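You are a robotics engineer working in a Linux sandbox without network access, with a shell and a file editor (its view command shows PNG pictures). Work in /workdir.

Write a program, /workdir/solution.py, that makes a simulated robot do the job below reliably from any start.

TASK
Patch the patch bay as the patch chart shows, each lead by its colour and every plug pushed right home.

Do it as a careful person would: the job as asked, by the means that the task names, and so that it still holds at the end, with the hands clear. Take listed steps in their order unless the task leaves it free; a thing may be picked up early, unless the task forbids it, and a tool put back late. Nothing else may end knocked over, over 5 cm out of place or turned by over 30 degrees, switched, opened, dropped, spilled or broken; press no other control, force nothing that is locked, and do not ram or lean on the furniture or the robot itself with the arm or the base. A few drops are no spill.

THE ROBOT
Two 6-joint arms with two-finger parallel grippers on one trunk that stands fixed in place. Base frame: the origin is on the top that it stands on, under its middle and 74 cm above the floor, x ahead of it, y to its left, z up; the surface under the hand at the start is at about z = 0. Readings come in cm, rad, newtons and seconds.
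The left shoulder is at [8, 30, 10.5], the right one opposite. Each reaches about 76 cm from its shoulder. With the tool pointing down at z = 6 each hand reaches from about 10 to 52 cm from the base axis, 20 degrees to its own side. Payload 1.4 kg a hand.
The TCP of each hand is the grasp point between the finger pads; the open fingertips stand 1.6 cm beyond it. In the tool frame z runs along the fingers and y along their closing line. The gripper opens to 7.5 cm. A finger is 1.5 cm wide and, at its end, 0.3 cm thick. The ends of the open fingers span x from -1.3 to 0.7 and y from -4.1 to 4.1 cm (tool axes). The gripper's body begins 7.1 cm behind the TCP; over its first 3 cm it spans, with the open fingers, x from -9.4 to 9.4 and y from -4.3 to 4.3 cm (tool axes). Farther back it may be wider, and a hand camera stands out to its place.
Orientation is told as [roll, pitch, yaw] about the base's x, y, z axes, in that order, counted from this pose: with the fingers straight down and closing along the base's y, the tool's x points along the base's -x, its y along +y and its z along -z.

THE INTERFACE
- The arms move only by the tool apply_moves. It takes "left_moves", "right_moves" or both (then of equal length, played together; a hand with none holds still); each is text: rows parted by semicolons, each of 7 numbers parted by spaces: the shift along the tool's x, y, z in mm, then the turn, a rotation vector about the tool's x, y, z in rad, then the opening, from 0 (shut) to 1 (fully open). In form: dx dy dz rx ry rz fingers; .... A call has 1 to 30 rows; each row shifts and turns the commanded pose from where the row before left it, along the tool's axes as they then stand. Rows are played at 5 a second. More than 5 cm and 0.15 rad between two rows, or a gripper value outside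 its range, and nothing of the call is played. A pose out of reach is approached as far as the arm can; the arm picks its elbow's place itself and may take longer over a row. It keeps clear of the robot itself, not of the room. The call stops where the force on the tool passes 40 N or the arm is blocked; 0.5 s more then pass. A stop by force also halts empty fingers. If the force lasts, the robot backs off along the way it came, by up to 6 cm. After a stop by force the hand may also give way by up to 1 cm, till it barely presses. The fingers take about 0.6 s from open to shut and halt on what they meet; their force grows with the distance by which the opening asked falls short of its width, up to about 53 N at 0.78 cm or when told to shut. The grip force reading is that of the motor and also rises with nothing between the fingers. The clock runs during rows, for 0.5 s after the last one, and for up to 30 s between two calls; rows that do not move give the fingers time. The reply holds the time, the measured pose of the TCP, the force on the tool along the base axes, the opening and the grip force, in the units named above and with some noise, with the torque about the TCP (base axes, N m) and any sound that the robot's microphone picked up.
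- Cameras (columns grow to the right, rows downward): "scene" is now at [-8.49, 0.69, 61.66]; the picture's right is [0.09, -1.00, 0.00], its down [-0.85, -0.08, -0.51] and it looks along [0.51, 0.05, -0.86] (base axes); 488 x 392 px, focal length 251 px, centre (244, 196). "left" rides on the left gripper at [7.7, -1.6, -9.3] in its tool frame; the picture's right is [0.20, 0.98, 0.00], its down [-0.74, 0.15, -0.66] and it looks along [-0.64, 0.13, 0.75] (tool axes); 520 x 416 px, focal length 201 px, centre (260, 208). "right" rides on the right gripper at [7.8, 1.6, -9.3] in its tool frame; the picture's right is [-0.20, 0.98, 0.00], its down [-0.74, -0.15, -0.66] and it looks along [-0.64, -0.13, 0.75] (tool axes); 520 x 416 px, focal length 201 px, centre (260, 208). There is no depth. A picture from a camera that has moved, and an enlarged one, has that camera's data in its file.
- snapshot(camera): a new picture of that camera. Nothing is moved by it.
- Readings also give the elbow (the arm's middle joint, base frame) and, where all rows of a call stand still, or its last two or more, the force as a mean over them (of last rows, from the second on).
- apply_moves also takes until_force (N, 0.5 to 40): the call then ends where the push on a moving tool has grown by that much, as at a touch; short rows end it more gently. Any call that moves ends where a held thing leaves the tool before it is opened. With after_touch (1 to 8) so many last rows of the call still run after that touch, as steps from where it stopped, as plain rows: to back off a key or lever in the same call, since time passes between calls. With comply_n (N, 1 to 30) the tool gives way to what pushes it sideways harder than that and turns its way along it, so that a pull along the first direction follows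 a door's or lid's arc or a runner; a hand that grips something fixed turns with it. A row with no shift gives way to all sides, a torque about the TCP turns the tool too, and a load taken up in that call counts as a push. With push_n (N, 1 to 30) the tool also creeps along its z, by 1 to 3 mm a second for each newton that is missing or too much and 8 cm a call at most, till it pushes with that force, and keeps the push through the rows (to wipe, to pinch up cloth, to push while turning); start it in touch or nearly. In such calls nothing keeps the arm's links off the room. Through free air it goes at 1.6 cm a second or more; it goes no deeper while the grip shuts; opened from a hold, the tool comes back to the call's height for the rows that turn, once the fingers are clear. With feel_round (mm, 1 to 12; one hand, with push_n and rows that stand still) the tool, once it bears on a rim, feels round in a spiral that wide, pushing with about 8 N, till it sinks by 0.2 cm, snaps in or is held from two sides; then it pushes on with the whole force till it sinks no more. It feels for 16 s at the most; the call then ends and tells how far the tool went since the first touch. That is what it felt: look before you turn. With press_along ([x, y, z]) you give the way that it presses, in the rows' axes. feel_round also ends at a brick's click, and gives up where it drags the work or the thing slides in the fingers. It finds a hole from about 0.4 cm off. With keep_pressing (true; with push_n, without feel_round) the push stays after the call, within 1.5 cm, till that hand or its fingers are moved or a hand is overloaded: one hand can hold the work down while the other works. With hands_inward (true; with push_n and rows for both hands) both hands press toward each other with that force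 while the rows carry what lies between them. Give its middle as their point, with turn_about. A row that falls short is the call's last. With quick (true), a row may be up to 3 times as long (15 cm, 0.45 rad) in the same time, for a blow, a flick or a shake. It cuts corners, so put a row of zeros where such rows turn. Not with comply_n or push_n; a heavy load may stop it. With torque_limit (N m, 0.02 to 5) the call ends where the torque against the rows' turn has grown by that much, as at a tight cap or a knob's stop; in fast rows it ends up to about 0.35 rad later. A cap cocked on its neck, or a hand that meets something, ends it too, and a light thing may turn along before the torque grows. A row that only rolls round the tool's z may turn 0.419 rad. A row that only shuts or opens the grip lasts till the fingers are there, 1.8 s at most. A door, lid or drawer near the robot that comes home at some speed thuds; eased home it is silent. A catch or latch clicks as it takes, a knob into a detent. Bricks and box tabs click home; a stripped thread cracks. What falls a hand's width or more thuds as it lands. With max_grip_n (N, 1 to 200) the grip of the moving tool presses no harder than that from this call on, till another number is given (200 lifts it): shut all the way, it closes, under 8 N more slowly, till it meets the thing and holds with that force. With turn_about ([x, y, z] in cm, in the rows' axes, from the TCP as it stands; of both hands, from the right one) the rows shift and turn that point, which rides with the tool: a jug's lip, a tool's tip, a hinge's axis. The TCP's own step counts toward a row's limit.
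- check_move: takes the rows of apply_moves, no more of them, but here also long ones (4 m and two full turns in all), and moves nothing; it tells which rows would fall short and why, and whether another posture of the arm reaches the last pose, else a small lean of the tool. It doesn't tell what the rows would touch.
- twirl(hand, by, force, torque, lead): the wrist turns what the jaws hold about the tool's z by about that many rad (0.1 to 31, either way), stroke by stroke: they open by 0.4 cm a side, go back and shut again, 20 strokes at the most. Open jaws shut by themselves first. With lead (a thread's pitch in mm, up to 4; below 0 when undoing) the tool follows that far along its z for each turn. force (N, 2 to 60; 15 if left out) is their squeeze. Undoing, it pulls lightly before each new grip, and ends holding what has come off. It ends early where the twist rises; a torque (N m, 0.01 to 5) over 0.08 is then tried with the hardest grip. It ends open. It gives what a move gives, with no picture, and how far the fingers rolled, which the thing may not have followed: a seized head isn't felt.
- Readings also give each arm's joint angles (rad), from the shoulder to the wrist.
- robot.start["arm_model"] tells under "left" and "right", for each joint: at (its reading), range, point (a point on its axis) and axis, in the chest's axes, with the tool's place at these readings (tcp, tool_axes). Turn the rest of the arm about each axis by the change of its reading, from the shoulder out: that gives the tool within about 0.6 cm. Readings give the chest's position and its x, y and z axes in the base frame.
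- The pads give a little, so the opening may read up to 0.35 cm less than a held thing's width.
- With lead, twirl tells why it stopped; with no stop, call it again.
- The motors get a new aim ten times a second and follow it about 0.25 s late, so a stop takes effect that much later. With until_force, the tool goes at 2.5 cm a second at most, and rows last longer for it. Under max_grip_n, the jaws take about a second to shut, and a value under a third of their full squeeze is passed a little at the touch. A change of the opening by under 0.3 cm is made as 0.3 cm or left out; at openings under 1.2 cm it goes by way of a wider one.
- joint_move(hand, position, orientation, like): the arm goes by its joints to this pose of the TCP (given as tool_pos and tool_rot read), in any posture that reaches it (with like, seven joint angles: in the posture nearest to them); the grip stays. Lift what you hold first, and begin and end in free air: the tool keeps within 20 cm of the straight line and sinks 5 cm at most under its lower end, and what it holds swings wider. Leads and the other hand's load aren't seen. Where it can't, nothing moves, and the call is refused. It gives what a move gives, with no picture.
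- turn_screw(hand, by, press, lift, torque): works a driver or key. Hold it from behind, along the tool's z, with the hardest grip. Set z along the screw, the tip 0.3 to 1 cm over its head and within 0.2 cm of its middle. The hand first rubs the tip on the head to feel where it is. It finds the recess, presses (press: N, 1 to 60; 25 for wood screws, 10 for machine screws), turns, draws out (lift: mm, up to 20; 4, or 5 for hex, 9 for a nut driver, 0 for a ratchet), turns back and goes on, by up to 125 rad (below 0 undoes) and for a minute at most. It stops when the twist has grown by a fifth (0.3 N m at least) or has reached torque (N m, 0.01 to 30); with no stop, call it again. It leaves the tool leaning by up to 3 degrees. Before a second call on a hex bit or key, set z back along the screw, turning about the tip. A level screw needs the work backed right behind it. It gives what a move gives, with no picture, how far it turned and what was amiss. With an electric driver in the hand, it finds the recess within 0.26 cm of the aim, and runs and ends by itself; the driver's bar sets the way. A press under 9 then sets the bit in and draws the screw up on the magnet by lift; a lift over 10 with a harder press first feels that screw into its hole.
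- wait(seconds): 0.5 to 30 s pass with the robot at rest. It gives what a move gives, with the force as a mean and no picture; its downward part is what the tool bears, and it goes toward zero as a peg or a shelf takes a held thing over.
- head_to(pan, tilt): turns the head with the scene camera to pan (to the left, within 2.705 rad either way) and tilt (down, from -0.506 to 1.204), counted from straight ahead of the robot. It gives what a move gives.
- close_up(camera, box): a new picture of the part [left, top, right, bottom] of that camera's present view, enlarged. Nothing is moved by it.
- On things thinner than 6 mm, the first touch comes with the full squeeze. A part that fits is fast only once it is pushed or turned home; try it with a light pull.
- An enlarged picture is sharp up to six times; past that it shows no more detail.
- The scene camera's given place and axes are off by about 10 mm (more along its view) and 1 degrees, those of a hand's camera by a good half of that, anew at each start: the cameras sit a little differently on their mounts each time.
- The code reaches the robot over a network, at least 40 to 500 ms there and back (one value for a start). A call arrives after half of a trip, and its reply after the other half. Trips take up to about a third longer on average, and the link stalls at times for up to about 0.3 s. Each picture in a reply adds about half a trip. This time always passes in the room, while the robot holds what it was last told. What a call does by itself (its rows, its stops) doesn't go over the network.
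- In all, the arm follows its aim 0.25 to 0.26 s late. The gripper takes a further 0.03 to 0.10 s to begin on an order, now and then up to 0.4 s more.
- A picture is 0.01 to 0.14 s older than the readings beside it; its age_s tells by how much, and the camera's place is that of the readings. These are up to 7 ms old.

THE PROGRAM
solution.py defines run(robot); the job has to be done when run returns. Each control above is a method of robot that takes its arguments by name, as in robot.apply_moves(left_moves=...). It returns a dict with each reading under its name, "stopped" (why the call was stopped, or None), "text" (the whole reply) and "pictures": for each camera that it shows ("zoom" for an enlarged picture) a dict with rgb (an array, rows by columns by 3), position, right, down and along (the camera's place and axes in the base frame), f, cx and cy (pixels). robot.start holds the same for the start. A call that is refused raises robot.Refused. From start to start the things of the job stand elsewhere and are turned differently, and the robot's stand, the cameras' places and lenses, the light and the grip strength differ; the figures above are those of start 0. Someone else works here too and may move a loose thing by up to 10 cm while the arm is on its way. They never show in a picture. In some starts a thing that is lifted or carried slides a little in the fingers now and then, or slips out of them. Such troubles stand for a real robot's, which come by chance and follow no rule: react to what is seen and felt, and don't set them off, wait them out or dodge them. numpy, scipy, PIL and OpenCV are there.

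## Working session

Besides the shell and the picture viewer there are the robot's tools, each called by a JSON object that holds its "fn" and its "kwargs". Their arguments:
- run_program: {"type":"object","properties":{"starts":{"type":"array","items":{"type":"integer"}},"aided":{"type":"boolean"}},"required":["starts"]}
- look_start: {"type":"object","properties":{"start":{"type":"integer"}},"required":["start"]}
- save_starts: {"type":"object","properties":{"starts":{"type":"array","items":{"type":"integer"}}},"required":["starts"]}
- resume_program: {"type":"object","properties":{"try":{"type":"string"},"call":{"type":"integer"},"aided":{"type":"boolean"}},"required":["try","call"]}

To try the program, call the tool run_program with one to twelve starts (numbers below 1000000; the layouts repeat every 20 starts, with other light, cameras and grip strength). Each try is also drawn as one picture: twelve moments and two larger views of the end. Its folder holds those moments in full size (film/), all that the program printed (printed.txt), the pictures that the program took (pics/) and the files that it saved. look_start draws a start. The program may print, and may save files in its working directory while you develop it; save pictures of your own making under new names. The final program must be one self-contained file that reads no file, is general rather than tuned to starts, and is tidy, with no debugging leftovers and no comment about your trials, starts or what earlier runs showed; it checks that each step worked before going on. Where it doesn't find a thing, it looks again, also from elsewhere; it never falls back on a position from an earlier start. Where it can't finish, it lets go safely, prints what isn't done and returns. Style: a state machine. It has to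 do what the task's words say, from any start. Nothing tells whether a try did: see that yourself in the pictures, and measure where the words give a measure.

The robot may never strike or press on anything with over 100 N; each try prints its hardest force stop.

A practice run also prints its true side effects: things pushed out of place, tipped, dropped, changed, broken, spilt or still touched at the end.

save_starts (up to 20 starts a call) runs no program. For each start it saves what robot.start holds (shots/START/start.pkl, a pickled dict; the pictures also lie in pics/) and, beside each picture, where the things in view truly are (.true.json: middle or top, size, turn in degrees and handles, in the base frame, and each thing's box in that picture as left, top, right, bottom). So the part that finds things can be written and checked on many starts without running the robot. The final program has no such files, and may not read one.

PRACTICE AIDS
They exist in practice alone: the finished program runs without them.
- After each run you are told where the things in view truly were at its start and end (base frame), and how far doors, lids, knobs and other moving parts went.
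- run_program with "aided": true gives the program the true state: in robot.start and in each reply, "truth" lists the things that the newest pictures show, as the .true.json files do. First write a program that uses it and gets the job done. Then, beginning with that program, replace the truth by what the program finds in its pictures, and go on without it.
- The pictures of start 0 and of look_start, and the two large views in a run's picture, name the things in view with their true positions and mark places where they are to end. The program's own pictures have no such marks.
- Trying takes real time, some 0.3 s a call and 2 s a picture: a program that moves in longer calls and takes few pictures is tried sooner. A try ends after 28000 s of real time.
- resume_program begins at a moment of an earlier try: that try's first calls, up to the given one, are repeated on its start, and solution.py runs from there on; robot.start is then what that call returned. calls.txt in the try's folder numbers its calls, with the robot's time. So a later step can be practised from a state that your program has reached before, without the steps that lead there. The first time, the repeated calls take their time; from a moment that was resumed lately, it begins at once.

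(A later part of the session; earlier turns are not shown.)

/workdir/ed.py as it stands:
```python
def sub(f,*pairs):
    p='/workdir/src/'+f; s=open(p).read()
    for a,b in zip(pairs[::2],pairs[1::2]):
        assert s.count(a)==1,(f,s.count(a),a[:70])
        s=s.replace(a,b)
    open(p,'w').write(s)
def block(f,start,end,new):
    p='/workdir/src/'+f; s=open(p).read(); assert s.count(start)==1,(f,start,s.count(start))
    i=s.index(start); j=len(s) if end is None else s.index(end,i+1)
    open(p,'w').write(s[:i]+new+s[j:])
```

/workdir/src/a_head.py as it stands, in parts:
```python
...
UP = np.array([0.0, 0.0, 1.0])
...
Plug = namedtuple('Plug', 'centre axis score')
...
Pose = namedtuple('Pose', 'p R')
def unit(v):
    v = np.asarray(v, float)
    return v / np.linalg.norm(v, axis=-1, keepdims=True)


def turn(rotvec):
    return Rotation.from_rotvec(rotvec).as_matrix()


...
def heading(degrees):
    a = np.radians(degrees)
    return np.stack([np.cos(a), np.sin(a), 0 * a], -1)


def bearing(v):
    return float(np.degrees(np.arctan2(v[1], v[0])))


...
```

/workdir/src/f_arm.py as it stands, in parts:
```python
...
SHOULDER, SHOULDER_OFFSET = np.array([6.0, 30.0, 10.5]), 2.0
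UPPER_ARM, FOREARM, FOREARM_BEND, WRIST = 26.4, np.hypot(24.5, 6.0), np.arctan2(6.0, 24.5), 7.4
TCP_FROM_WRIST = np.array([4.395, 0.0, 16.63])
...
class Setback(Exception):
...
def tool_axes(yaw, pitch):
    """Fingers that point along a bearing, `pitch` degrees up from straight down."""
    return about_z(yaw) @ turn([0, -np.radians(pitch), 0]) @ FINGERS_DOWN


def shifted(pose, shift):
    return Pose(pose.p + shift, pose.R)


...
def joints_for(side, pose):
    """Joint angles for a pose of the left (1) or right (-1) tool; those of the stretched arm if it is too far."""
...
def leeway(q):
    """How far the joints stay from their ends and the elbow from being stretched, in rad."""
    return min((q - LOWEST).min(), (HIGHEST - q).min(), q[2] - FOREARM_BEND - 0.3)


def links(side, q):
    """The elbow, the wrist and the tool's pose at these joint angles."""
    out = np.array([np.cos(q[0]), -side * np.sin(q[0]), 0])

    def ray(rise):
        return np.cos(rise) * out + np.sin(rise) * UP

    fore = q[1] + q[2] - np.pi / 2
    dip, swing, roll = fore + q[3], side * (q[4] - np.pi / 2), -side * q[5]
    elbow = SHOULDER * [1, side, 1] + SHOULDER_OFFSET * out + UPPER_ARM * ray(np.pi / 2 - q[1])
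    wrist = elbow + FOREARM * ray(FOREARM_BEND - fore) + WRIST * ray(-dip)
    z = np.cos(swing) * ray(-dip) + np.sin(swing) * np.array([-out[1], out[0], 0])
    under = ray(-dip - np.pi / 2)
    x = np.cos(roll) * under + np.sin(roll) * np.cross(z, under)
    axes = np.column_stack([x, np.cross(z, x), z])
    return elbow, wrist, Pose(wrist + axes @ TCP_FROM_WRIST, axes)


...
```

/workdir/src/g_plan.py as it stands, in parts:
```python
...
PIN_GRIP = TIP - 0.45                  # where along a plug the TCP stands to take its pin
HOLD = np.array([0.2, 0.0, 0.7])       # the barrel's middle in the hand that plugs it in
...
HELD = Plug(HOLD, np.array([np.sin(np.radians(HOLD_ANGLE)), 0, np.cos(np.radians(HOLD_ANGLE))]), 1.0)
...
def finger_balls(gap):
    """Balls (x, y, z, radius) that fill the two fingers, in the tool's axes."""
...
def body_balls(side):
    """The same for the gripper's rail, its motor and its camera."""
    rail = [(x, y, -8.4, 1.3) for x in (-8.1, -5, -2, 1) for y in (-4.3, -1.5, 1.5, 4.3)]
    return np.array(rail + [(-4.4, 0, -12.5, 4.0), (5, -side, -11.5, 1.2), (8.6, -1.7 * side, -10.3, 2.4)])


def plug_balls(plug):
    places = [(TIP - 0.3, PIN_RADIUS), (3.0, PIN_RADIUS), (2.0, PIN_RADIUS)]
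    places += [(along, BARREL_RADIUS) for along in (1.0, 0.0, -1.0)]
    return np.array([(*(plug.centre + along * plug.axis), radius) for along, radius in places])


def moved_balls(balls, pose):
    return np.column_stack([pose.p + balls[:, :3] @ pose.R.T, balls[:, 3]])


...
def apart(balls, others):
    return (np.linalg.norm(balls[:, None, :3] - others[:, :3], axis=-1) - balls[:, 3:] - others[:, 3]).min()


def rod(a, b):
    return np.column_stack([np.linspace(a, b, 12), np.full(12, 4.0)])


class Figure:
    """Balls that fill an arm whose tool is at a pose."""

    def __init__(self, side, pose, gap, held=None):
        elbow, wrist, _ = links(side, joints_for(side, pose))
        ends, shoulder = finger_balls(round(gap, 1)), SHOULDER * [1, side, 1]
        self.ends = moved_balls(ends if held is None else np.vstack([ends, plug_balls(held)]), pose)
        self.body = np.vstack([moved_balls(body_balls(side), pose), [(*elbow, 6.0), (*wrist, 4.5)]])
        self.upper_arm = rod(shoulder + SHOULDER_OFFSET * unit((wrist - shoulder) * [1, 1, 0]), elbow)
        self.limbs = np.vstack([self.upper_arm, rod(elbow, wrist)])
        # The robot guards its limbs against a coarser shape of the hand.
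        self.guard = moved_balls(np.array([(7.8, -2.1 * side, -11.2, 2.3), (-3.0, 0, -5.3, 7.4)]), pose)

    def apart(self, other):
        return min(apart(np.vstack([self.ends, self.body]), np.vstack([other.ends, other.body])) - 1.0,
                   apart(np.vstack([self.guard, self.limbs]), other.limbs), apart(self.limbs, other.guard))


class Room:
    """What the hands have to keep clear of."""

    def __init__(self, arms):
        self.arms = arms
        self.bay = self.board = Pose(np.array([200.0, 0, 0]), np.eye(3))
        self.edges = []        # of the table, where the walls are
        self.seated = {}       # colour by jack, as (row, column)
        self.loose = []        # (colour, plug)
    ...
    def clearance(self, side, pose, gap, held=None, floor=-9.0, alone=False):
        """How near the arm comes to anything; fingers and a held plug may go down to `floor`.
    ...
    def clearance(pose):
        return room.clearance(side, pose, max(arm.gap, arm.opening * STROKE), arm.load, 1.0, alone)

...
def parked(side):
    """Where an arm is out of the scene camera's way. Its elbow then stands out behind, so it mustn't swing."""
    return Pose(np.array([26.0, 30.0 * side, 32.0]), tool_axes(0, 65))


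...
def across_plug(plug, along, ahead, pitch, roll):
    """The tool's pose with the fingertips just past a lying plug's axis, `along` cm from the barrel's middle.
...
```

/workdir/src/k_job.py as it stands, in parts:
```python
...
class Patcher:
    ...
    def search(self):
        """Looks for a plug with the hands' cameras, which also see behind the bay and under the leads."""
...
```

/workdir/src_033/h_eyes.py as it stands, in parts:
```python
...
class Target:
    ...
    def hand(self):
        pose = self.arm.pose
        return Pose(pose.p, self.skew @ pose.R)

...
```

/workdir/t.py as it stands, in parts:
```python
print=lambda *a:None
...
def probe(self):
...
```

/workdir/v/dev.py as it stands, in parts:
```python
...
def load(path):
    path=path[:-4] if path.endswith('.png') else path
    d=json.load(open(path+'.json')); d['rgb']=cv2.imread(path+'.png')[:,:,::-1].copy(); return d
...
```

```bash
cd /workdir && cat > v/t23.py <<'E'
exec(open('/workdir/v/dev.py').read())
import re
d=pickle.load(open('runs/035_start49/probe.pkl','rb'))
def named(side,pose):
    f=Figure(side,pose,2.0)
    e,w,_=links(side,joints_for(side,pose))
    return f
rows=[]
for T,ps,txt in d:
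    T=Pose(*T); ps=[Pose(*p) for p in ps]
    m=re.search(r'\(row (\d+): ([^;]*); short by ([\d.]+)',txt)
    if not m:
        rows.append((T,ps,len(ps),None)); 
        ft=Figure(-1,T,7.5)
        print('free', T.p.round(0), round(min(Figure(1,p,2).apart(ft) for p in ps),1)); continue
    k=int(m.group(1))-1
    if 'other arm' not in m.group(2): print('other reason',m.group(2)); continue
    rows.append((T,ps,k,float(m.group(3))))
    ft=Figure(-1,T,2.5); g=Figure(1,ps[k],2)
    parts=dict(hand=apart(np.vstack([g.ends,g.body]),np.vstack([ft.ends,ft.body])), gl=apart(g.guard,ft.limbs), lg=apart(g.limbs,ft.guard), ll=apart(g.limbs,ft.limbs), gg=apart(g.guard,ft.guard))
    print(T.p.round(0), round(bearing(T.R[:,2])), ps[k].p.round(0), round(bearing(-ps[k].R[:,0]) if abs(ps[k].R[2,2])>.99 else bearing(ps[k].R[:,2])), round(np.degrees(np.arccos(-ps[k].R[2,2]))), 'k',k,'short',m.group(3), 'model',round(g.apart(ft),1), {a:round(b,1) for a,b in parts.items()})
pickle.dump([(tuple(T),[tuple(p) for p in ps],k,s) for T,ps,k,s in rows],open('v/probe_rows.pkl','wb'))
E
python3 v/t23.py | sed 's/np.float64//g'
```

```text
[ 17. -14.  10.] 21 [24. -2.  2.] -120 0 k 14 short 1.3 model -1.3 {'hand': (0.0), 'gl': (13.0), 'lg': (-1.3), 'll': (7.8), 'gg': (-0.6)}
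[ 17. -14.  10.] 21 [24. -3. 10.] -120 0 k 15 short 0.7 model -2.0 {'hand': (-1.0), 'gl': (6.6), 'lg': (2.3), 'll': (4.7), 'gg': (-4.6)}
[ 17. -14.  10.] 21 [20. -8.  2.] -120 25 k 21 short 0.6 model -1.3 {'hand': (-0.3), 'gl': (9.9), 'lg': (-0.8), 'll': (8.0), 'gg': (-4.4)}
[ 17. -14.  10.] 21 [ 20. -10.  10.] -120 25 k 23 short 0.4 model -3.5 {'hand': (-2.5), 'gl': (2.2), 'lg': (2.2), 'll': (4.2), 'gg': (-10.1)}
[ 17. -14.  10.] 21 [23. -4. 18.] -120 25 k 8 short 0.5 model 2.2 {'hand': (3.2), 'gl': (4.3), 'lg': (12.8), 'll': (12.8), 'gg': (-0.6)}
free [ 17. -14.  10.] -1.7
[ 17. -14.  10.] 21 [ 20. -10.  18.] -120 60 k 16 short 1.1 model -2.4 {'hand': (-1.4), 'gl': (1.2), 'lg': (10.9), 'll': (13.5), 'gg': (-3.9)}
[ 17. -14.  10.] 21 [17.  4.  2.] -90 0 k 10 short 1.1 model 2.5 {'hand': (3.5), 'gl': (14.5), 'lg': (2.6), 'll': (9.9), 'gg': (2.7)}
[ 17. -14.  10.] 21 [17.  6. 10.] -90 0 k 8 short 0.8 model 4.1 {'hand': (5.1), 'gl': (10.9), 'lg': (7.5), 'll': (10.0), 'gg': (2.3)}
[ 17. -14.  10.] 21 [17. -3.  2.] -90 25 k 17 short 1.0 model 2.1 {'hand': (3.1), 'gl': (11.2), 'lg': (3.1), 'll': (10.1), 'gg': (-1.5)}
[ 17. -14.  10.] 21 [17. -3. 10.] -90 25 k 17 short 1.3 model -1.1 {'hand': (-0.1), 'gl': (5.3), 'lg': (6.5), 'll': (8.5), 'gg': (-4.2)}
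[ 17. -14.  10.] 21 [17. -1. 18.] -90 25 k 15 short 0.9 model 3.1 {'hand': (4.1), 'gl': (3.8), 'lg': (13.4), 'll': (12.2), 'gg': (0.2)}
other reason the arm would meet the robot's body
[ 17. -14.  10.] 21 [17. -7. 18.] -90 60 k 21 short 1.0 model -0.6 {'hand': (0.4), 'gl': (1.7), 'lg': (12.5), 'll': (13.8), 'gg': (-2.3)}
other reason the arm would meet the robot's body
[ 17. -14.  10.] 21 [ 7.  3. 10.] -60 0 k 8 short 0.4 model 3.4 {'hand': (4.4), 'gl': (9.0), 'lg': (7.5), 'll': (7.7), 'gg': (2.3)}
other reason the arm would meet the robot's body
[ 17. -14.  10.] 21 [11. -4. 10.] -60 25 k 16 short 1.0 model 0.8 {'hand': (1.8), 'gl': (4.4), 'lg': (7.2), 'll': (7.2), 'gg': (-3.2)}
[ 17. -14.  10.] 21 [11. -3. 18.] -60 25 k 15 short 0.8 model 1.6 {'hand': (3.2), 'gl': (1.6), 'lg': (13.4), 'll': (10.2), 'gg': (0.1)}
free [ 17. -14.  10.] -2.0
[ 17. -14.  10.] 21 [14. -8. 18.] -60 60 k 21 short 1.2 model -1.2 {'hand': (-0.2), 'gl': (-0.3), 'lg': (12.5), 'll': (11.5), 'gg': (-2.4)}
[ 17. -14.  10.] 51 [24. -1.  2.] -120 0 k 13 short 1.1 model -0.4 {'hand': (2.4), 'gl': (14.0), 'lg': (-0.4), 'll': (9.2), 'gg': (0.1)}
[ 17. -14.  10.] 51 [24. -3. 10.] -120 0 k 15 short 0.7 model -0.9 {'hand': (0.1), 'gl': (7.0), 'lg': (2.3), 'll': (5.2), 'gg': (-4.7)}
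[ 17. -14.  10.] 51 [20. -8.  2.] -120 25 k 21 short 1.1 model -1.4 {'hand': (-0.4), 'gl': (10.1), 'lg': (-0.8), 'll': (8.5), 'gg': (-4.4)}
[ 17. -14.  10.] 51 [20. -9. 10.] -120 25 k 22 short 0.5 model -3.0 {'hand': (-2.0), 'gl': (3.2), 'lg': (2.8), 'll': (5.7), 'gg': (-9.2)}
[ 17. -14.  10.] 51 [22. -5. 18.] -120 25 k 10 short 0.8 model 2.0 {'hand': (3.0), 'gl': (3.0), 'lg': (11.6), 'll': (11.6), 'gg': (-2.2)}
free [ 17. -14.  10.] 0.3
[ 17. -14.  10.] 51 [ 19. -11.  18.] -120 60 k 17 short 1.1 model -1.6 {'hand': (-0.6), 'gl': (0.8), 'lg': (10.2), 'll': (13.2), 'gg': (-4.6)}
[ 17. -14.  10.] 51 [17.  6.  2.] -90 0 k 8 short 0.8 model 4.5 {'hand': (5.5), 'gl': (16.9), 'lg': (4.5), 'll': (13.0), 'gg': (4.4)}
[ 17. -14.  10.] 51 [17.  4. 10.] -90 0 k 10 short 0.9 model 2.3 {'hand': (3.3), 'gl': (10.6), 'lg': (5.9), 'll': (9.5), 'gg': (0.3)}
[ 17. -14.  10.] 51 [17. -3.  2.] -90 25 k 17 short 0.6 model 2.0 {'hand': (3.0), 'gl': (12.0), 'lg': (3.1), 'll': (11.5), 'gg': (-1.5)}
[ 17. -14.  10.] 51 [17. -3. 10.] -90 25 k 17 short 0.4 model -1.2 {'hand': (-0.2), 'gl': (6.4), 'lg': (6.5), 'll': (9.9), 'gg': (-4.2)}
[ 17. -14.  10.] 51 [17. -4. 18.] -90 25 k 18 short 0.6 model 0.2 {'hand': (1.2), 'gl': (2.3), 'lg': (11.6), 'll': (10.9), 'gg': (-2.2)}
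other reason the arm would meet the robot's body
[ 17. -14.  10.] 51 [ 17. -10.  18.] -90 60 k 24 short 1.1 model -2.4 {'hand': (-1.4), 'gl': (0.2), 'lg': (10.2), 'll': (12.4), 'gg': (-4.6)}
other reason the arm would meet the robot's body
[ 17. -14.  10.] 51 [ 9. -0. 10.] -60 0 k 12 short 1.1 model 0.5 {'hand': (1.5), 'gl': (7.6), 'lg': (4.4), 'll': (6.0), 'gg': (-1.7)}
other reason the arm would meet the robot's body
[ 17. -14.  10.] 51 [13. -6. 10.] -60 25 k 19 short 0.7 model -3.0 {'hand': (-2.0), 'gl': (3.8), 'lg': (4.9), 'll': (6.4), 'gg': (-6.2)}
[ 17. -14.  10.] 51 [13. -6. 18.] -60 25 k 19 short 0.9 model -0.8 {'hand': (0.2), 'gl': (-0.0), 'lg': (11.1), 'll': (8.7), 'gg': (-3.0)}
free [ 17. -14.  10.] -2.0
[ 17. -14.  10.] 51 [ 15. -11.  18.] -60 60 k 24 short 0.4 model -2.2 {'hand': (-1.2), 'gl': (-1.1), 'lg': (10.1), 'll': (10.8), 'gg': (-4.6)}
[ 17. -14.  10.] 86 [24. -1.  2.] -120 0 k 13 short 0.4 model -0.3 {'hand': (1.4), 'gl': (13.5), 'lg': (-0.3), 'll': (8.6), 'gg': (-0.1)}
[ 17. -14.  10.] 86 [25. -0. 10.] -120 0 k 12 short 0.9 model 0.9 {'hand': (1.9), 'gl': (8.9), 'lg': (4.7), 'll': (7.8), 'gg': (-1.7)}
[ 17. -14.  10.] 86 [20. -8.  2.] -120 25 k 21 short 0.4 model -1.7 {'hand': (-0.7), 'gl': (9.7), 'lg': (-0.7), 'll': (8.0), 'gg': (-4.8)}
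[ 17. -14.  10.] 86 [21. -7. 10.] -120 25 k 20 short 1.1 model -2.2 {'hand': (-1.2), 'gl': (4.1), 'lg': (4.5), 'll': (7.3), 'gg': (-7.2)}
[ 17. -14.  10.] 86 [22. -4. 18.] -120 25 k 9 short 1.2 model 1.8 {'hand': (2.8), 'gl': (3.5), 'lg': (12.5), 'll': (12.2), 'gg': (-1.2)}
free [ 17. -14.  10.] -0.5
[ 17. -14.  10.] 86 [ 20. -10.  18.] -120 60 k 16 short 0.9 model -1.6 {'hand': (-0.6), 'gl': (1.3), 'lg': (11.2), 'll': (13.7), 'gg': (-3.6)}
[ 17. -14.  10.] 86 [17.  5.  2.] -90 0 k 9 short 0.4 model 3.7 {'hand': (6.2), 'gl': (16.5), 'lg': (3.7), 'll': (12.6), 'gg': (3.4)}
[ 17. -14.  10.] 86 [17.  2. 10.] -90 0 k 12 short 0.8 model 1.8 {'hand': (2.8), 'gl': (9.2), 'lg': (4.7), 'll': (8.2), 'gg': (-1.6)}
[ 17. -14.  10.] 86 [17. -4.  2.] -90 25 k 18 short 1.0 model 1.5 {'hand': (2.5), 'gl': (11.5), 'lg': (2.2), 'll': (11.0), 'gg': (-2.5)}
[ 17. -14.  10.] 86 [17. -5. 10.] -90 25 k 19 short 0.6 model -1.4 {'hand': (-0.4), 'gl': (5.1), 'lg': (5.2), 'll': (8.6), 'gg': (-6.1)}
[ 17. -14.  10.] 86 [17. -6. 18.] -90 25 k 20 short 1.2 model 0.3 {'hand': (1.3), 'gl': (0.9), 'lg': (10.9), 'll': (9.9), 'gg': (-3.4)}
other reason the arm would meet the robot's body
free [ 17. -14.  10.] -1.6
other reason the arm would meet the robot's body
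[ 17. -14.  10.] 86 [11. -3. 10.] -60 0 k 15 short 0.8 model -1.6 {'hand': (-0.6), 'gl': (6.4), 'lg': (2.7), 'll': (4.7), 'gg': (-4.6)}
other reason the arm would meet the robot's body
[ 17. -14.  10.] 86 [ 14. -10.  10.] -60 25 k 23 short 1.0 model -2.9 {'hand': (-1.9), 'gl': (1.9), 'lg': (2.6), 'll': (4.2), 'gg': (-10.1)}
[ 17. -14.  10.] 86 [14. -9. 18.] -60 25 k 22 short 1.0 model -2.2 {'hand': (-1.2), 'gl': (-1.5), 'lg': (10.0), 'll': (7.8), 'gg': (-4.6)}
free [ 17. -14.  10.] -1.2
free [ 17. -14.  10.] -2.2
[14. -6. 10.] 45 [22.  7.  2.] -120 0 k 13 short 0.9 model -0.4 {'hand': (2.2), 'gl': (13.8), 'lg': (-0.4), 'll': (9.0), 'gg': (0.0)}
[14. -6. 10.] 45 [20.  5. 10.] -120 0 k 15 short 0.6 model -1.1 {'hand': (-0.1), 'gl': (6.8), 'lg': (2.4), 'll': (5.1), 'gg': (-4.8)}
[14. -6. 10.] 45 [18.  0.  2.] -120 25 k 21 short 1.1 model -1.6 {'hand': (-0.6), 'gl': (10.0), 'lg': (-0.9), 'll': (8.3), 'gg': (-4.6)}
[14. -6. 10.] 45 [16. -3. 10.] -120 25 k 24 short 1.1 model -3.2 {'hand': (-2.2), 'gl': (1.7), 'lg': (1.7), 'll': (3.5), 'gg': (-11.2)}
[14. -6. 10.] 45 [20.  4. 18.] -120 25 k 6 short 0.4 model 2.5 {'hand': (3.5), 'gl': (3.8), 'lg': (12.2), 'll': (12.4), 'gg': (-1.5)}
free [14. -6. 10.] -0.1
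[14. -6. 10.] 45 [16. -2. 18.] -120 60 k 11 short 0.8 model -1.2 {'hand': (-0.2), 'gl': (1.6), 'lg': (10.9), 'll': (14.0), 'gg': (-3.9)}
other reason the arm would meet the robot's body
[14. -6. 10.] 45 [14. 13. 10.] -90 0 k 9 short 0.5 model 2.9 {'hand': (3.9), 'gl': (11.0), 'lg': (6.7), 'll': (10.1), 'gg': (1.2)}
other reason the arm would meet the robot's body
[14. -6. 10.] 45 [14.  5. 10.] -90 25 k 17 short 1.1 model -1.4 {'hand': (-0.4), 'gl': (6.1), 'lg': (6.4), 'll': (9.6), 'gg': (-4.3)}
[14. -6. 10.] 45 [14.  6. 18.] -90 25 k 12 short 0.7 model 2.0 {'hand': (3.0), 'gl': (3.9), 'lg': (12.8), 'll': (12.4), 'gg': (-0.7)}
other reason the arm would meet the robot's body
[14. -6. 10.] 45 [14.  0. 18.] -90 60 k 16 short 1.0 model -1.8 {'hand': (-0.8), 'gl': (1.7), 'lg': (11.7), 'll': (14.0), 'gg': (-3.1)}
other reason the arm would meet the robot's body
[14. -6. 10.] 45 [ 5. 10. 10.] -60 0 k 10 short 1.3 model 2.1 {'hand': (3.1), 'gl': (8.7), 'lg': (5.9), 'll': (7.4), 'gg': (0.2)}
other reason the arm would meet the robot's body
[14. -6. 10.] 45 [ 8.  4. 10.] -60 25 k 16 short 0.4 model -0.3 {'hand': (0.7), 'gl': (5.5), 'lg': (7.2), 'll': (8.8), 'gg': (-3.3)}
[14. -6. 10.] 45 [ 8.  4. 18.] -60 25 k 12 short 1.0 model 2.0 {'hand': (3.0), 'gl': (2.2), 'lg': (12.8), 'll': (10.8), 'gg': (-0.7)}
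free [14. -6. 10.] -2.0
[14. -6. 10.] 45 [11. -1. 18.] -60 60 k 16 short 1.0 model -1.7 {'hand': (-0.7), 'gl': (0.2), 'lg': (11.6), 'll': (12.2), 'gg': (-3.2)}
[ 24. -24.  10.] 11 [ 32. -11.   2.] -120 0 k 13 short 0.5 model -0.4 {'hand': (0.6), 'gl': (13.4), 'lg': (-0.3), 'll': (8.3), 'gg': (0.2)}
[ 24. -24.  10.] 11 [ 28. -18.   2.] -120 25 k 21 short 0.7 model -1.3 {'hand': (-0.3), 'gl': (9.8), 'lg': (-0.8), 'll': (7.7), 'gg': (-4.4)}
other reason joint 4 at its end (1 is at the shoulder)
free [ 24. -24.  10.] -2.0
[ 24. -24.  10.] 11 [ 26. -20.  18.] -120 60 k 17 short 0.5 model -2.1 {'hand': (-1.1), 'gl': (0.9), 'lg': (11.0), 'll': (13.1), 'gg': (-3.8)}
[ 24. -24.  10.] 11 [24. -6.  2.] -90 0 k 10 short 0.9 model 2.5 {'hand': (3.7), 'gl': (14.0), 'lg': (2.5), 'll': (9.2), 'gg': (2.6)}
[ 24. -24.  10.] 11 [24. -6. 10.] -90 0 k 10 short 0.4 model 2.3 {'hand': (3.3), 'gl': (8.7), 'lg': (5.9), 'll': (7.3), 'gg': (0.3)}
[ 24. -24.  10.] 11 [ 24. -13.   2.] -90 25 k 17 short 0.5 model 2.0 {'hand': (3.0), 'gl': (10.8), 'lg': (3.0), 'll': (9.5), 'gg': (-1.6)}
[ 24. -24.  10.] 11 [ 24. -14.  10.] -90 25 k 18 short 0.9 model -2.0 {'hand': (-1.0), 'gl': (4.1), 'lg': (5.6), 'll': (6.8), 'gg': (-5.2)}
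[ 24. -24.  10.] 11 [ 24. -15.  18.] -90 25 k 19 short 1.0 model -0.6 {'hand': (0.4), 'gl': (-0.5), 'lg': (11.0), 'll': (8.2), 'gg': (-3.1)}
free [ 24. -24.  10.] -2.0
[ 24. -24.  10.] 11 [ 24. -20.  18.] -90 60 k 24 short 0.8 model -2.3 {'hand': (-1.3), 'gl': (-1.5), 'lg': (10.1), 'll': (10.2), 'gg': (-4.7)}
[ 24. -24.  10.] 11 [15. -8.  2.] -60 0 k 10 short 0.7 model 2.0 {'hand': (3.0), 'gl': (9.1), 'lg': (2.4), 'll': (7.1), 'gg': (2.5)}
[ 24. -24.  10.] 11 [15. -8. 10.] -60 0 k 10 short 0.5 model 0.9 {'hand': (1.9), 'gl': (6.7), 'lg': (5.8), 'll': (4.9), 'gg': (0.1)}
[ 24. -24.  10.] 11 [ 20. -16.   2.] -60 25 k 19 short 1.1 model -0.6 {'hand': (0.4), 'gl': (6.1), 'lg': (0.9), 'll': (5.7), 'gg': (-3.2)}
[ 24. -24.  10.] 11 [ 19. -15.  10.] -60 25 k 18 short 0.9 model -1.1 {'hand': (-0.1), 'gl': (2.5), 'lg': (5.5), 'll': (4.4), 'gg': (-5.4)}
[ 24. -24.  10.] 11 [ 19. -15.  18.] -60 25 k 18 short 0.9 model -1.9 {'hand': (-0.5), 'gl': (-1.9), 'lg': (11.5), 'll': (7.0), 'gg': (-2.4)}
free [ 24. -24.  10.] -2.0
[ 24. -24.  10.] 11 [ 22. -21.  18.] -60 60 k 24 short 0.6 model -3.5 {'hand': (-1.1), 'gl': (-3.5), 'lg': (10.0), 'll': (7.8), 'gg': (-4.7)}
[18. -0. 17.] 61 [25. 12.  2.] -120 0 k 14 short 1.0 model -0.7 {'hand': (3.4), 'gl': (18.9), 'lg': (-0.7), 'll': (11.9), 'gg': (4.3)}
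[18. -0. 17.] 61 [25. 12. 10.] -120 0 k 14 short 0.5 model -0.8 {'hand': (1.4), 'gl': (12.4), 'lg': (-0.8), 'll': (7.7), 'gg': (-1.3)}
[18. -0. 17.] 61 [21.  5.  2.] -120 25 k 20 short 1.3 model -1.4 {'hand': (1.5), 'gl': (15.8), 'lg': (-1.4), 'll': (11.5), 'gg': (1.0)}
[18. -0. 17.] 61 [21.  5. 10.] -120 25 k 20 short 0.9 model -2.2 {'hand': (-1.2), 'gl': (8.6), 'lg': (-1.2), 'll': (7.1), 'gg': (-6.0)}
[18. -0. 17.] 61 [20.  3. 18.] -120 25 k 6 short 1.1 model -3.2 {'hand': (-2.2), 'gl': (0.9), 'lg': (2.8), 'll': (3.8), 'gg': (-10.8)}
free [18. -0. 17.] 2.5
free [18. -0. 17.] 0.6
[18. -0. 17.] 61 [18. 15.  2.] -90 0 k 13 short 1.2 model 0.2 {'hand': (3.5), 'gl': (19.2), 'lg': (0.2), 'll': (12.9), 'gg': (4.9)}
[18. -0. 17.] 61 [18. 17. 10.] -90 0 k 11 short 1.0 model 1.8 {'hand': (2.8), 'gl': (14.2), 'lg': (2.0), 'll': (10.1), 'gg': (1.3)}
[18. -0. 17.] 61 [18.  8.  2.] -90 25 k 20 short 0.6 model 0.5 {'hand': (2.4), 'gl': (16.4), 'lg': (0.5), 'll': (13.0), 'gg': (1.8)}
[18. -0. 17.] 61 [18.  8. 10.] -90 25 k 19 short 1.1 model -1.0 {'hand': (-0.0), 'gl': (9.5), 'lg': (0.6), 'll': (8.6), 'gg': (-4.6)}
[18. -0. 17.] 61 [18.  9. 18.] -90 25 k 10 short 0.6 model -2.0 {'hand': (-1.0), 'gl': (4.4), 'lg': (5.9), 'll': (8.4), 'gg': (-6.0)}
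free [18. -0. 17.] 0.6
free [18. -0. 17.] -1.1
other reason the arm would meet the robot's body
other reason the arm would meet the robot's body
other reason the arm would meet the robot's body
other reason the arm would meet the robot's body
[18. -0. 17.] 61 [13. 10. 18.] -60 25 k 9 short 0.6 model -0.8 {'hand': (0.2), 'gl': (5.0), 'lg': (7.3), 'll': (9.0), 'gg': (-4.1)}
other reason the arm would meet the robot's body
free [18. -0. 17.] -2.1
[30.  0. 17.] 16 [38. 13. 10.] -120 0 k 13 short 0.9 model -0.8 {'hand': (0.2), 'gl': (12.5), 'lg': (-0.0), 'll': (7.3), 'gg': (-0.5)}
[30.  0. 17.] 16 [34.  7. 10.] -120 25 k 12 short 0.5 model -0.9 {'hand': (0.1), 'gl': (9.3), 'lg': (0.5), 'll': (7.6), 'gg': (-4.5)}
free [30.  0. 17.] -0.3
[30.  0. 17.] 16 [30. 16. 10.] -90 0 k 12 short 1.2 model 0.2 {'hand': (1.2), 'gl': (12.1), 'lg': (0.8), 'll': (7.2), 'gg': (0.3)}
[30.  0. 17.] 16 [30.  8. 10.] -90 25 k 20 short 0.6 model -1.1 {'hand': (-0.1), 'gl': (8.5), 'lg': (0.4), 'll': (6.6), 'gg': (-4.6)}
[30.  0. 17.] 16 [30.  8. 18.] -90 25 k 12 short 0.4 model -2.5 {'hand': (-1.5), 'gl': (2.2), 'lg': (5.0), 'll': (5.2), 'gg': (-7.2)}
free [30.  0. 17.] -0.6
free [30.  0. 17.] -2.0
[30.  0. 17.] 16 [21. 16. 10.] -60 0 k 10 short 0.5 model 2.2 {'hand': (3.2), 'gl': (11.8), 'lg': (2.6), 'll': (6.8), 'gg': (1.9)}
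other reason the arm would meet the robot's body
[30.  0. 17.] 16 [24. 11. 18.] -60 25 k 13 short 1.0 model 2.0 {'hand': (3.0), 'gl': (3.9), 'lg': (8.6), 'll': (7.6), 'gg': (-2.3)}
other reason the arm would meet the robot's body
other reason the arm would meet the robot's body
```

```bash
cd /workdir && cat > v/t24.py <<'E'
exec(open('/workdir/v/dev.py').read())
rows=pickle.load(open('v/probe_rows.pkl','rb'))
C=[];F=[]
for T,ps,k,s in rows:
    T=Pose(*T); ps=[Pose(*p) for p in ps]
    if s is None: F+= [(T,p) for p in ps[-6:]]; continue
    d=unit(ps[1].p-ps[0].p); C.append((T,shifted(ps[k],-s*d))); F+=[(T,p) for p in ps[max(k-4,0):k-1]]
def frames(side,poses):
    out=[]
    for pose in poses:
        q=joints_for(side,pose); e,w,_=links(side,q)
        o=np.array([np.cos(q[0]), -side*np.sin(q[0]),0]); dip=q[1]+q[2]-np.pi/2+q[3]
        w0=w-WRIST*(np.cos(dip)*o-np.sin(dip)*UP)
        out.append((pose.p,pose.R*[1,side,1],e,w0,w))
    return [np.array(x) for x in zip(*out)]
A=C+F; fT=frames(-1,[a for a,_ in A]); fG=frames(1,[b for _,b in A]); n=len(C)
def balls(f,x,N):
    p,R,e,w0,w=f; b=x[:4*N].reshape(N,4); rf,rw,rw2=x[4*N:4*N+3]
    c=p[:,None]+np.einsum('nij,kj->nki',R,b[:,:3]); t=np.linspace(0.3,1,8)[None,:,None]
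    c=np.concatenate([c,e[:,None]+t*(w0-e)[:,None],w[:,None],(w+w0)[:,None]/2],1)
    return c,np.r_[b[:,3],[rf]*8,rw,rw2]
def dist(x,N):
    a,ra=balls(fT,x,N); b,rb=balls(fG,x,N)
    D=(np.linalg.norm(a[:,:,None]-b[:,None],axis=-1)-ra[:,None]-rb).reshape(len(a),-1)
    return D.min(1),D.argmin(1)
rng=np.random.default_rng(0); res=[]
base=np.array([(7.8,-2.1,-11.2,2.3),(-3,0,-5.3,5),(0,0,0,2),(-4.4,0,-12.5,4.5),(-7,0,-8.4,4),(1,0,-8.4,4)])
for it in range(14):
    N=6; x0=np.r_[(base+rng.normal(0,1,base.shape)*(it>0)).ravel(),4,4.5,4]
    def f(x):
        d,_=dist(x,N); return np.r_[d[:n],np.minimum(d[n:],0),0.05*(x-np.r_[base.ravel(),4,4.5,4])]
    r=least_squares(f,x0,max_nfev=60); d,i=dist(r.x,N); res.append((r.cost,r.x,d,i))
    print(round(r.cost,2),round(d[:n].std(),2),round(abs(d[:n]).max(),2),round(d[n:].min(),2),flush=True)
for c,x,d,i in sorted(res,key=lambda r:r[0])[:3]:
    print(c,x[:-3].reshape(-1,4),x[-3:]); print(Counter((a//16,a%16) for a in i[:n].tolist()))
E
time python3 v/t24.py
```

```text
55.31 0.94 2.99 -1.29
35.74 0.79 2.59 -1.53
90.67 1.25 3.39 -1.8
37.93 0.79 2.38 -1.25
48.53 0.9 2.73 -1.69
185.17 1.87 4.4 -2.39
195.17 1.89 4.49 -2.73
180.28 1.85 4.41 -2.18
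162.15 1.69 4.21 -2.1
43.78 0.86 2.92 -1.54
184.78 1.86 4.24 -2.53
102.37 1.3 5.24 -1.92
59.68 1.0 2.65 -1.6
153.76 1.67 4.0 -1.96
35.73595462295833 [[  7.8   -2.1  -11.2    2.3 ]
 [ -4.88  -3.13  -9.38   2.39]
 [ -5.34  -3.04   1.29  -0.23]
 [ -9.66  -1.48 -16.54   2.16]
 [-14.27  -0.04  -8.62   1.29]
 [  1.36  -1.14 -11.12   4.95]] [3.5  1.31 2.31]
Counter({(1, 4): 22, (3, 4): 14, (1, 3): 9, (1, 2): 9, (5, 4): 7, (3, 3): 5, (5, 2): 5, (4, 13): 5, (2, 4): 3, (4, 3): 3, (5, 3): 3, (2, 3): 3, (1, 1): 2, (4, 1): 2, (4, 5): 1})
37.92642350255719 [[  7.8   -2.1  -11.2    2.3 ]
 [ -4.13  -1.42  -9.67   3.74]
 [ -6.62   0.08   2.43  -0.76]
 [ -9.85  -0.66 -18.79   3.03]
 [-16.24  -4.49  -6.44   0.11]
 [ -0.91  -1.54  -6.62   2.1 ]] [2.92 0.84 1.77]
Counter({(1, 3): 15, (1, 4): 14, (1, 2): 13, (5, 4): 11, (3, 4): 7, (3, 3): 6, (4, 13): 5, (4, 1): 5, (1, 1): 4, (4, 5): 3, (4, 3): 3, (2, 1): 2, (4, 11): 2, (15, 4): 1, (13, 4): 1, (4, 15): 1})
43.783192033732604 [[  7.8   -2.1  -11.2    2.3 ]
 [-12.31 -10.75  -7.9   -1.77]
 [-13.26  -1.83   1.24  -3.24]
 [ -5.21  -1.05 -12.25   4.11]
 [-10.88   5.45 -10.3    0.48]
 [  0.47  -0.76  -6.6    4.72]] [4.09 7.03 3.59]
Counter({(1, 14): 25, (14, 2): 15, (14, 14): 14, (3, 2): 9, (2, 14): 9, (5, 2): 5, (4, 14): 4, (1, 3): 2, (3, 14): 2, (3, 3): 1, (1, 5): 1, (2, 3): 1, (2, 5): 1, (5, 14): 1, (5, 3): 1, (12, 1): 1, (14, 5): 1})
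real	1m48.611s
user	2m16.176s
sys	0m27.526s
```

```bash
cd /workdir && cat > v/t24.py <<'E'
exec(open('/workdir/v/dev.py').read())
rows=pickle.load(open('v/probe_rows.pkl','rb'))
C=[];F=[]
for T,ps,k,s in rows:
    T=Pose(*T); ps=[Pose(*p) for p in ps]
    if s is None: F+= [(T,p) for p in ps[-3:]]; continue
    d=unit(ps[1].p-ps[0].p); C.append((T,shifted(ps[k],-s*d))); F+=[(T,p) for p in ps[max(k-3,0):k-2]]
def frames(side,poses):
    out=[]
    for pose in poses:
        q=joints_for(side,pose); e,w,_=links(side,q)
        o=np.array([np.cos(q[0]), -side*np.sin(q[0]),0]); dip=q[1]+q[2]-np.pi/2+q[3]
        a=np.cos(dip)*o-np.sin(dip)*UP; u=-np.sin(dip)*o-np.cos(dip)*UP
        out.append((pose.p,pose.R*[1,side,1],e,w-WRIST*a,w,np.column_stack([u,np.cross(a,u),a])))
    return [np.array(x) for x in zip(*out)]
A=C+F; fT=frames(-1,[a for a,_ in A]); fG=frames(1,[b for _,b in A]); n=len(C)
def balls(f,x,N):
    p,R,e,w0,w,W=f; b=x[:4*N].reshape(N,4); rf=x[4*N]; b2=x[4*N+1:].reshape(-1,3)
    c=p[:,None]+np.einsum('nij,kj->nki',R,b[:,:3]); t=np.linspace(0.4,1,4)[None,:,None]
    c2=w[:,None]+np.einsum('nij,kj->nki',W[:,:,[0,2]],b2[:,:2])
    c=np.concatenate([c,c2,e[:,None]+t*(w0-e)[:,None]],1)
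    return c,np.r_[b[:,3],b2[:,2],[rf]*4]
def dist(x,N):
    a,ra=balls(fT,x,N); b,rb=balls(fG,x,N)
    D=(np.linalg.norm(a[:,:,None]-b[:,None],axis=-1)-ra[:,None]-rb).reshape(len(a),-1)
    return D.min(1),D.argmin(1),len(ra)
rng=np.random.default_rng(0); res=[]
base=np.array([(-3,0,-5.3,4),(0,0,0,1.5),(-4.4,0,-12.5,4.),(-7,0,-8.4,3),(1,0,-8.4,3)]); b2=np.array([(-4,0,4),(0,0,4)])
X=np.r_[base.ravel(),4,b2.ravel()]
for it in range(24):
    N=5; x0=X+rng.normal(0,.8,X.shape)*(it>0)
    def f(x):
        d=dist(x,N)[0]; return np.r_[d[:n],np.minimum(d[n:],0),0.1*(x-X)]
    r=least_squares(f,x0,max_nfev=40); d,i,m=dist(r.x,N); res.append((r.cost,r.x,d,i))
    print(round(r.cost,2),round(d[:n].std(),2),round(abs(d[:n]).max(),2),round(d[n:].min(),2),flush=True)
for c,x,d,i in sorted(res,key=lambda r:r[0])[:3]:
    print(c,x[:4*N].reshape(-1,4),x[4*N],x[4*N+1:].reshape(-1,3)); print(Counter((a//m,a%m) for a in i[:n].tolist()))
E
time OMP_NUM_THREADS=1 python3 v/t24.py
```

```text
17.32 0.59 2.48 -0.85
64.33 1.13 3.86 -1.97
57.9 1.1 3.18 -1.28
15.17 0.55 2.59 -0.78
10.58 0.42 1.96 -1.12
6.77 0.34 0.95 -0.67
53.54 1.05 3.05 -1.15
14.59 0.52 2.43 -1.14
9.9 0.4 1.27 -0.23
9.26 0.41 1.25 -0.92
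53.58 1.06 3.02 -1.12
53.1 1.05 3.02 -1.12
6.53 0.34 1.1 -0.5
9.12 0.39 1.41 -0.75
55.37 1.06 3.23 -1.33
16.34 0.56 1.49 -0.74
19.18 0.62 2.2 -0.57
17.11 0.58 1.58 -0.82
14.79 0.53 2.02 -0.86
12.28 0.48 2.08 -1.09
77.11 1.25 3.35 -1.45
6.06 0.33 0.67 -0.52
80.45 1.27 3.3 -1.4
18.12 0.6 2.39 -0.86
6.055454929606722 [[ -8.94  -3.31  -5.71   0.83]
 [ -4.83   2.16  -0.29   0.59]
 [ -5.98   3.47 -10.21   2.08]
 [ -9.27   1.75  -5.49   0.51]
 [  0.97  -0.16  -8.41   3.16]] 5.584162313448526 [[-6.84  0.53  3.58]
 [-2.37  3.82  3.26]]
Counter({(5, 5): 20, (5, 3): 16, (5, 10): 11, (3, 5): 9, (0, 5): 9, (5, 0): 8, (6, 5): 4, (10, 5): 3, (0, 3): 2, (0, 10): 2, (2, 5): 1, (2, 1): 1, (0, 6): 1, (3, 2): 1, (4, 5): 1, (6, 1): 1, (3, 10): 1, (2, 3): 1, (1, 5): 1})
6.52999025934436 [[-2.56  0.72 -3.31  2.09]
 [-0.   -5.29 -0.59  0.6 ]
 [-9.05  2.35 -5.59  0.6 ]
 [-9.02 -2.64 -5.69  0.88]
 [ 0.94 -0.15 -8.36  3.14]] 5.600621346104041 [[-6.81  0.46  3.61]
 [-2.42 -0.05  3.12]]
Counter({(5, 5): 19, (5, 10): 12, (5, 3): 12, (5, 2): 11, (3, 5): 8, (2, 5): 6, (3, 2): 3, (6, 5): 3, (3, 10): 3, (1, 3): 2, (3, 0): 2, (0, 0): 2, (6, 3): 2, (3, 6): 1, (2, 6): 1, (10, 5): 1, (4, 5): 1, (1, 2): 1, (0, 2): 1, (0, 5): 1, (5, 6): 1})
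6.769378773666365 [[ -7.23  -5.25  -7.18   0.07]
 [ -8.86   3.75  -5.7    0.48]
 [ -4.     0.92 -12.83   3.63]
 [ -9.06  -1.45  -5.51   0.91]
 [  0.96  -0.17  -8.42   3.18]] 5.529366071593732 [[-6.8   0.28  3.64]
 [ 0.28 -0.4   3.11]]
Counter({(5, 3): 22, (5, 5): 20, (3, 5): 11, (5, 10): 8, (1, 5): 8, (0, 5): 5, (5, 1): 4, (10, 5): 3, (3, 10): 3, (2, 5): 2, (0, 3): 2, (3, 2): 1, (4, 5): 1, (6, 5): 1, (2, 3): 1, (3, 1): 1})
real	0m26.944s
user	0m22.071s
sys	0m4.823s
```

```bash
cd /workdir && cat ed.py && python3 - <<'E'
from ed import *
sub('f_arm.py','''    """The elbow, the wrist and the tool's pose at these joint angles."""''','''    """The places of the elbow, the forearm's end, the wrist and its motor, and the tool's pose, at these joint angles."""''',
'''    wrist = elbow + FOREARM * ray(FOREARM_BEND - fore) + WRIST * ray(-dip)
''','''    end = elbow + FOREARM * ray(FOREARM_BEND - fore)
    wrist = end + WRIST * ray(-dip)
''','''    return elbow, wrist, Pose(wrist + axes @ TCP_FROM_WRIST, axes)''','''    return (elbow, end, wrist, wrist - WRIST_MOTOR * under), Pose(wrist + axes @ TCP_FROM_WRIST, axes)''',
'''UPPER_ARM, FOREARM, FOREARM_BEND, WRIST = 26.4, np.hypot(24.5, 6.0), np.arctan2(6.0, 24.5), 7.4''',
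'''UPPER_ARM, FOREARM, FOREARM_BEND = 26.4, np.hypot(24.5, 6.0), np.arctan2(6.0, 24.5)
WRIST, WRIST_MOTOR = 7.4, 6.8''')
import re,glob
for f in glob.glob('src/*.py')+['v/mock.py']:
    s=open(f).read(); t=re.sub(r'(links\([^\n]*?\))\[2\]',r'\1[1]',s)
    if t!=s: open(f,'w').write(t)
block('g_plan.py','def rod(a, b):','class Room:','''def rod(a, b):
    return np.column_stack([np.linspace(a, b, 10), np.full(10, 4.0)])


class Figure:
    """Balls that fill an arm whose tool is at a pose."""

    def __init__(self, side, pose, gap, held=None):
        joints = links(side, joints_for(side, pose))[0]
        ends, shoulder = finger_balls(round(gap, 1)), SHOULDER * [1, side, 1]
        self.ends = moved_balls(ends if held is None else np.vstack([ends, plug_balls(held)]), pose)
        self.body = np.vstack([moved_balls(body_balls(side), pose), np.column_stack([joints, (6.0, 4.8, 3.5, 3.0)])])
        self.upper_arm = rod(shoulder + SHOULDER_OFFSET * unit((joints[1] - shoulder) * [1, 1, 0]), joints[0])
        self.whole = np.vstack([self.ends, self.body, self.upper_arm, rod(*joints[:2])])
        # The robot guards its own limbs against a coarser shape of the hand.
        self.guard = moved_balls(np.array([(7.8, -2.1 * side, -11.2, 2.3), (-3.0, 0, -5.3, 7.4)]), pose)

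    def apart(self, other):
        return apart(self.whole, other.whole) - 2.0


''')
E
grep -n "links(" src/*.py v/mock.py
cat > v/t25.py <<'E'
exec(open('/workdir/v/dev.py').read())
rows=pickle.load(open('v/probe_rows.pkl','rb')); D=[]
for T,ps,k,s in rows:
    T=Pose(*T); ps=[Pose(*p) for p in ps]
    if s is None: continue
    d=unit(ps[1].p-ps[0].p); D.append(Figure(-1,T,2.5).apart(Figure(1,shifted(ps[k],-s*d),2.5)))
print(np.sort(D).round(1))
E
python3 v/t25.py
```

```text
def sub(f,*pairs):
    p='/workdir/src/'+f; s=open(p).read()
    for a,b in zip(pairs[::2],pairs[1::2]):
        assert s.count(a)==1,(f,s.count(a),a[:70])
        s=s.replace(a,b)
    open(p,'w').write(s)
def block(f,start,end,new):
    p='/workdir/src/'+f; s=open(p).read(); assert s.count(start)==1,(f,start,s.count(start))
    i=s.index(start); j=len(s) if end is None else s.index(end,i+1)
    open(p,'w').write(s[:i]+new+s[j:])
src/f_arm.py:69:def links(side, q):
src/f_arm.py:89:    return links(side, np.clip(q, LOWEST + 0.005, HIGHEST - 0.005))[1]
src/f_arm.py:132:            arm.aim = links(arm.side, q + lag)[1]
src/f_arm.py:207:        here = links(self.side, q)[1].p
src/f_arm.py:208:        levers = np.array([links(self.side, q + step)[1].p - here for step in 1e-5 * np.eye(6)]) / 1e-3
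src/g_plan.py:62:        joints = links(side, joints_for(side, pose))[0]
src/g_plan.py:150:        arc = links(side, qa + share * (qb - qa))[1]
[-4.3 -4.  -4.  -3.7 -3.6 -3.5 -3.4 -3.4 -3.4 -3.3 -3.3 -3.2 -3.1 -3.  -3.  -2.9 -2.7 -2.7 -2.5 -2.4 -2.4 -2.4 -2.4 -2.1 -2.  -1.9 -1.9 -1.9 -1.9 -1.8 -1.8 -1.8 -1.8 -1.7 -1.7 -1.7 -1.6 -1.6 -1.6
 -1.6 -1.5 -1.5 -1.5 -1.5 -1.4 -1.3 -1.3 -1.3 -1.2 -1.2 -1.2 -1.1 -1.1 -1.1 -1.  -1.  -1.  -0.9 -0.8 -0.8 -0.8 -0.8 -0.7 -0.7 -0.6 -0.6 -0.6 -0.5 -0.5 -0.4 -0.4 -0.3 -0.3 -0.3 -0.2 -0.2 -0.1 -0.1
 -0.1 -0.  -0.  -0.   0.   0.1  0.1  0.2  0.2  0.2  0.2  0.3  0.3  0.6  0.9]
```

```bash
cd /workdir && cat > v/t26.py <<'E'
exec(open('/workdir/v/dev.py').read())
class A: pass
T=A(); T.side=-1; G=A(); G.side=1; G.pose=parked(1); G.gap=T.gap=1.3; G.load=None; T.load=HELD; T.pose=parked(-1)
room=Room({1:G,-1:T}); room.edges=[(42,0),(-90,0)]; room.board=Pose(np.array([57.,0,13.5]),turn([0,.45,0])); room.bay=Pose(np.array([93.,0,5.8]),np.eye(3))
import sys
D=float(sys.argv[1]); 
for x,y in itertools.product((14,19,24,30),(-4,-12,-20,-27)):
    row=[]
    for b in (45,60,75,90,105,120,135):
        best=(-9,0,0)
        for yaw,pitch in itertools.product(range(-45,91,15),(30,45,60)):
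            R=tool_axes(yaw,pitch); pose=Pose(np.array([x,y,7.1])-R@HOLD,R)
            if leeway(joints_for(-1,pose))<0.1 or room.clearance(-1,pose,1.3,HELD,alone=True)<1.5: continue
            ft=Figure(-1,pose,1.3,HELD); c=[]
            for db in (-25,0,25):
                B=Plug(np.array([x,y,0.7])+D*heading(b),heading(b+db),1)
                gs=[across_plug(B,PIN_GRIP,1,p,r) for p in (0,6) for r in (0,20,-20)]
                c.append(max([min(Figure(1,g,2.2).apart(ft),room.clearance(1,g,2.2,alone=True)+3) for g in gs if leeway(joints_for(1,g))>0.04],default=-9))
            best=max(best,(round(min(c),1),yaw,pitch))
        row.append('%5.1f %3d %2d'%best)
    print(x,y,' | '.join(row),flush=True)
E
time python3 v/t26.py 11
```

```text
14 -4   3.8  45 45 |   3.8  60 45 |   3.4  90 45 |   2.9  90 45 |   2.3  45 45 |   0.6  90 45 |  -0.8  90 45
14 -12   3.6  30 45 |   3.3  30 45 |   2.4  30 45 |   2.3  30 45 |   1.8  30 45 |  -1.1  30 45 |  -2.7  45 30
14 -20  -9.0   0  0 |  -9.0   0  0 |  -9.0   0  0 |  -9.0   0  0 |  -9.0   0  0 |  -9.0   0  0 |  -9.0   0  0
14 -27  -9.0   0  0 |  -9.0   0  0 |  -9.0   0  0 |  -9.0   0  0 |  -9.0   0  0 |  -9.0   0  0 |  -9.0   0  0
19 -4   3.8  45 45 |   3.8  60 45 |   3.8  75 45 |   3.5  90 45 |   2.4  75 45 |   2.1  90 45 |   1.0  90 45
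19 -12   3.6  30 45 |   3.3  90 45 |   3.6  90 45 |   3.2  90 45 |   2.1  30 45 |   2.1  90 45 |   0.6  90 45
19 -20   1.9  90 45 |   2.3  90 45 |   3.6  90 45 |   2.7  90 45 |   1.8  90 45 |   1.5  90 45 |  -0.4  90 45
19 -27  -9.0   0  0 |  -9.0   0  0 |  -9.0   0  0 |  -9.0   0  0 |  -9.0   0  0 |  -9.0   0  0 |  -9.0   0  0
24 -4   1.7  30 45 |   3.8  60 45 |   3.8  75 45 |   3.8  90 45 |   2.7  75 45 |   2.3  60 45 |   1.9  90 45
24 -12   2.7  75 45 |   3.8  60 45 |   3.8  75 45 |   3.6  90 45 |   2.4  60 45 |   1.5  60 45 |   1.5  90 45
24 -20   2.7  75 45 |   2.4  75 45 |   2.2  90 45 |   3.3  90 45 |   1.6  90 45 |   1.6  90 45 |   1.4  90 45
24 -27   1.7  60 45 |   0.2  75 45 |   2.2  60 45 |   1.1  75 45 |   0.6  75 45 |   1.1  75 45 |  -0.9  75 45
30 -4  -9.0  90 45 |   3.8  60 45 |   3.8  75 45 |   3.8  90 45 |   2.7  75 45 |   2.4  75 45 |   1.3  90 45
30 -12   2.7  60 45 |   2.7  90 45 |   3.8  75 45 |   3.8  90 45 |   2.7  75 45 |   2.2  60 45 |   1.8  90 45
30 -20   2.6  60 45 |   2.7  75 45 |   3.5  60 45 |   3.7  90 45 |   2.4  60 45 |   1.6  60 45 |   1.6  90 45
30 -27   2.3  60 45 |   0.7  60 45 |  -0.6  90 45 |   1.7  60 45 |   1.6  90 45 |   1.1  90 45 |   1.2  90 45
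real	0m15.454s
user	0m15.569s
sys	0m0.048s
```

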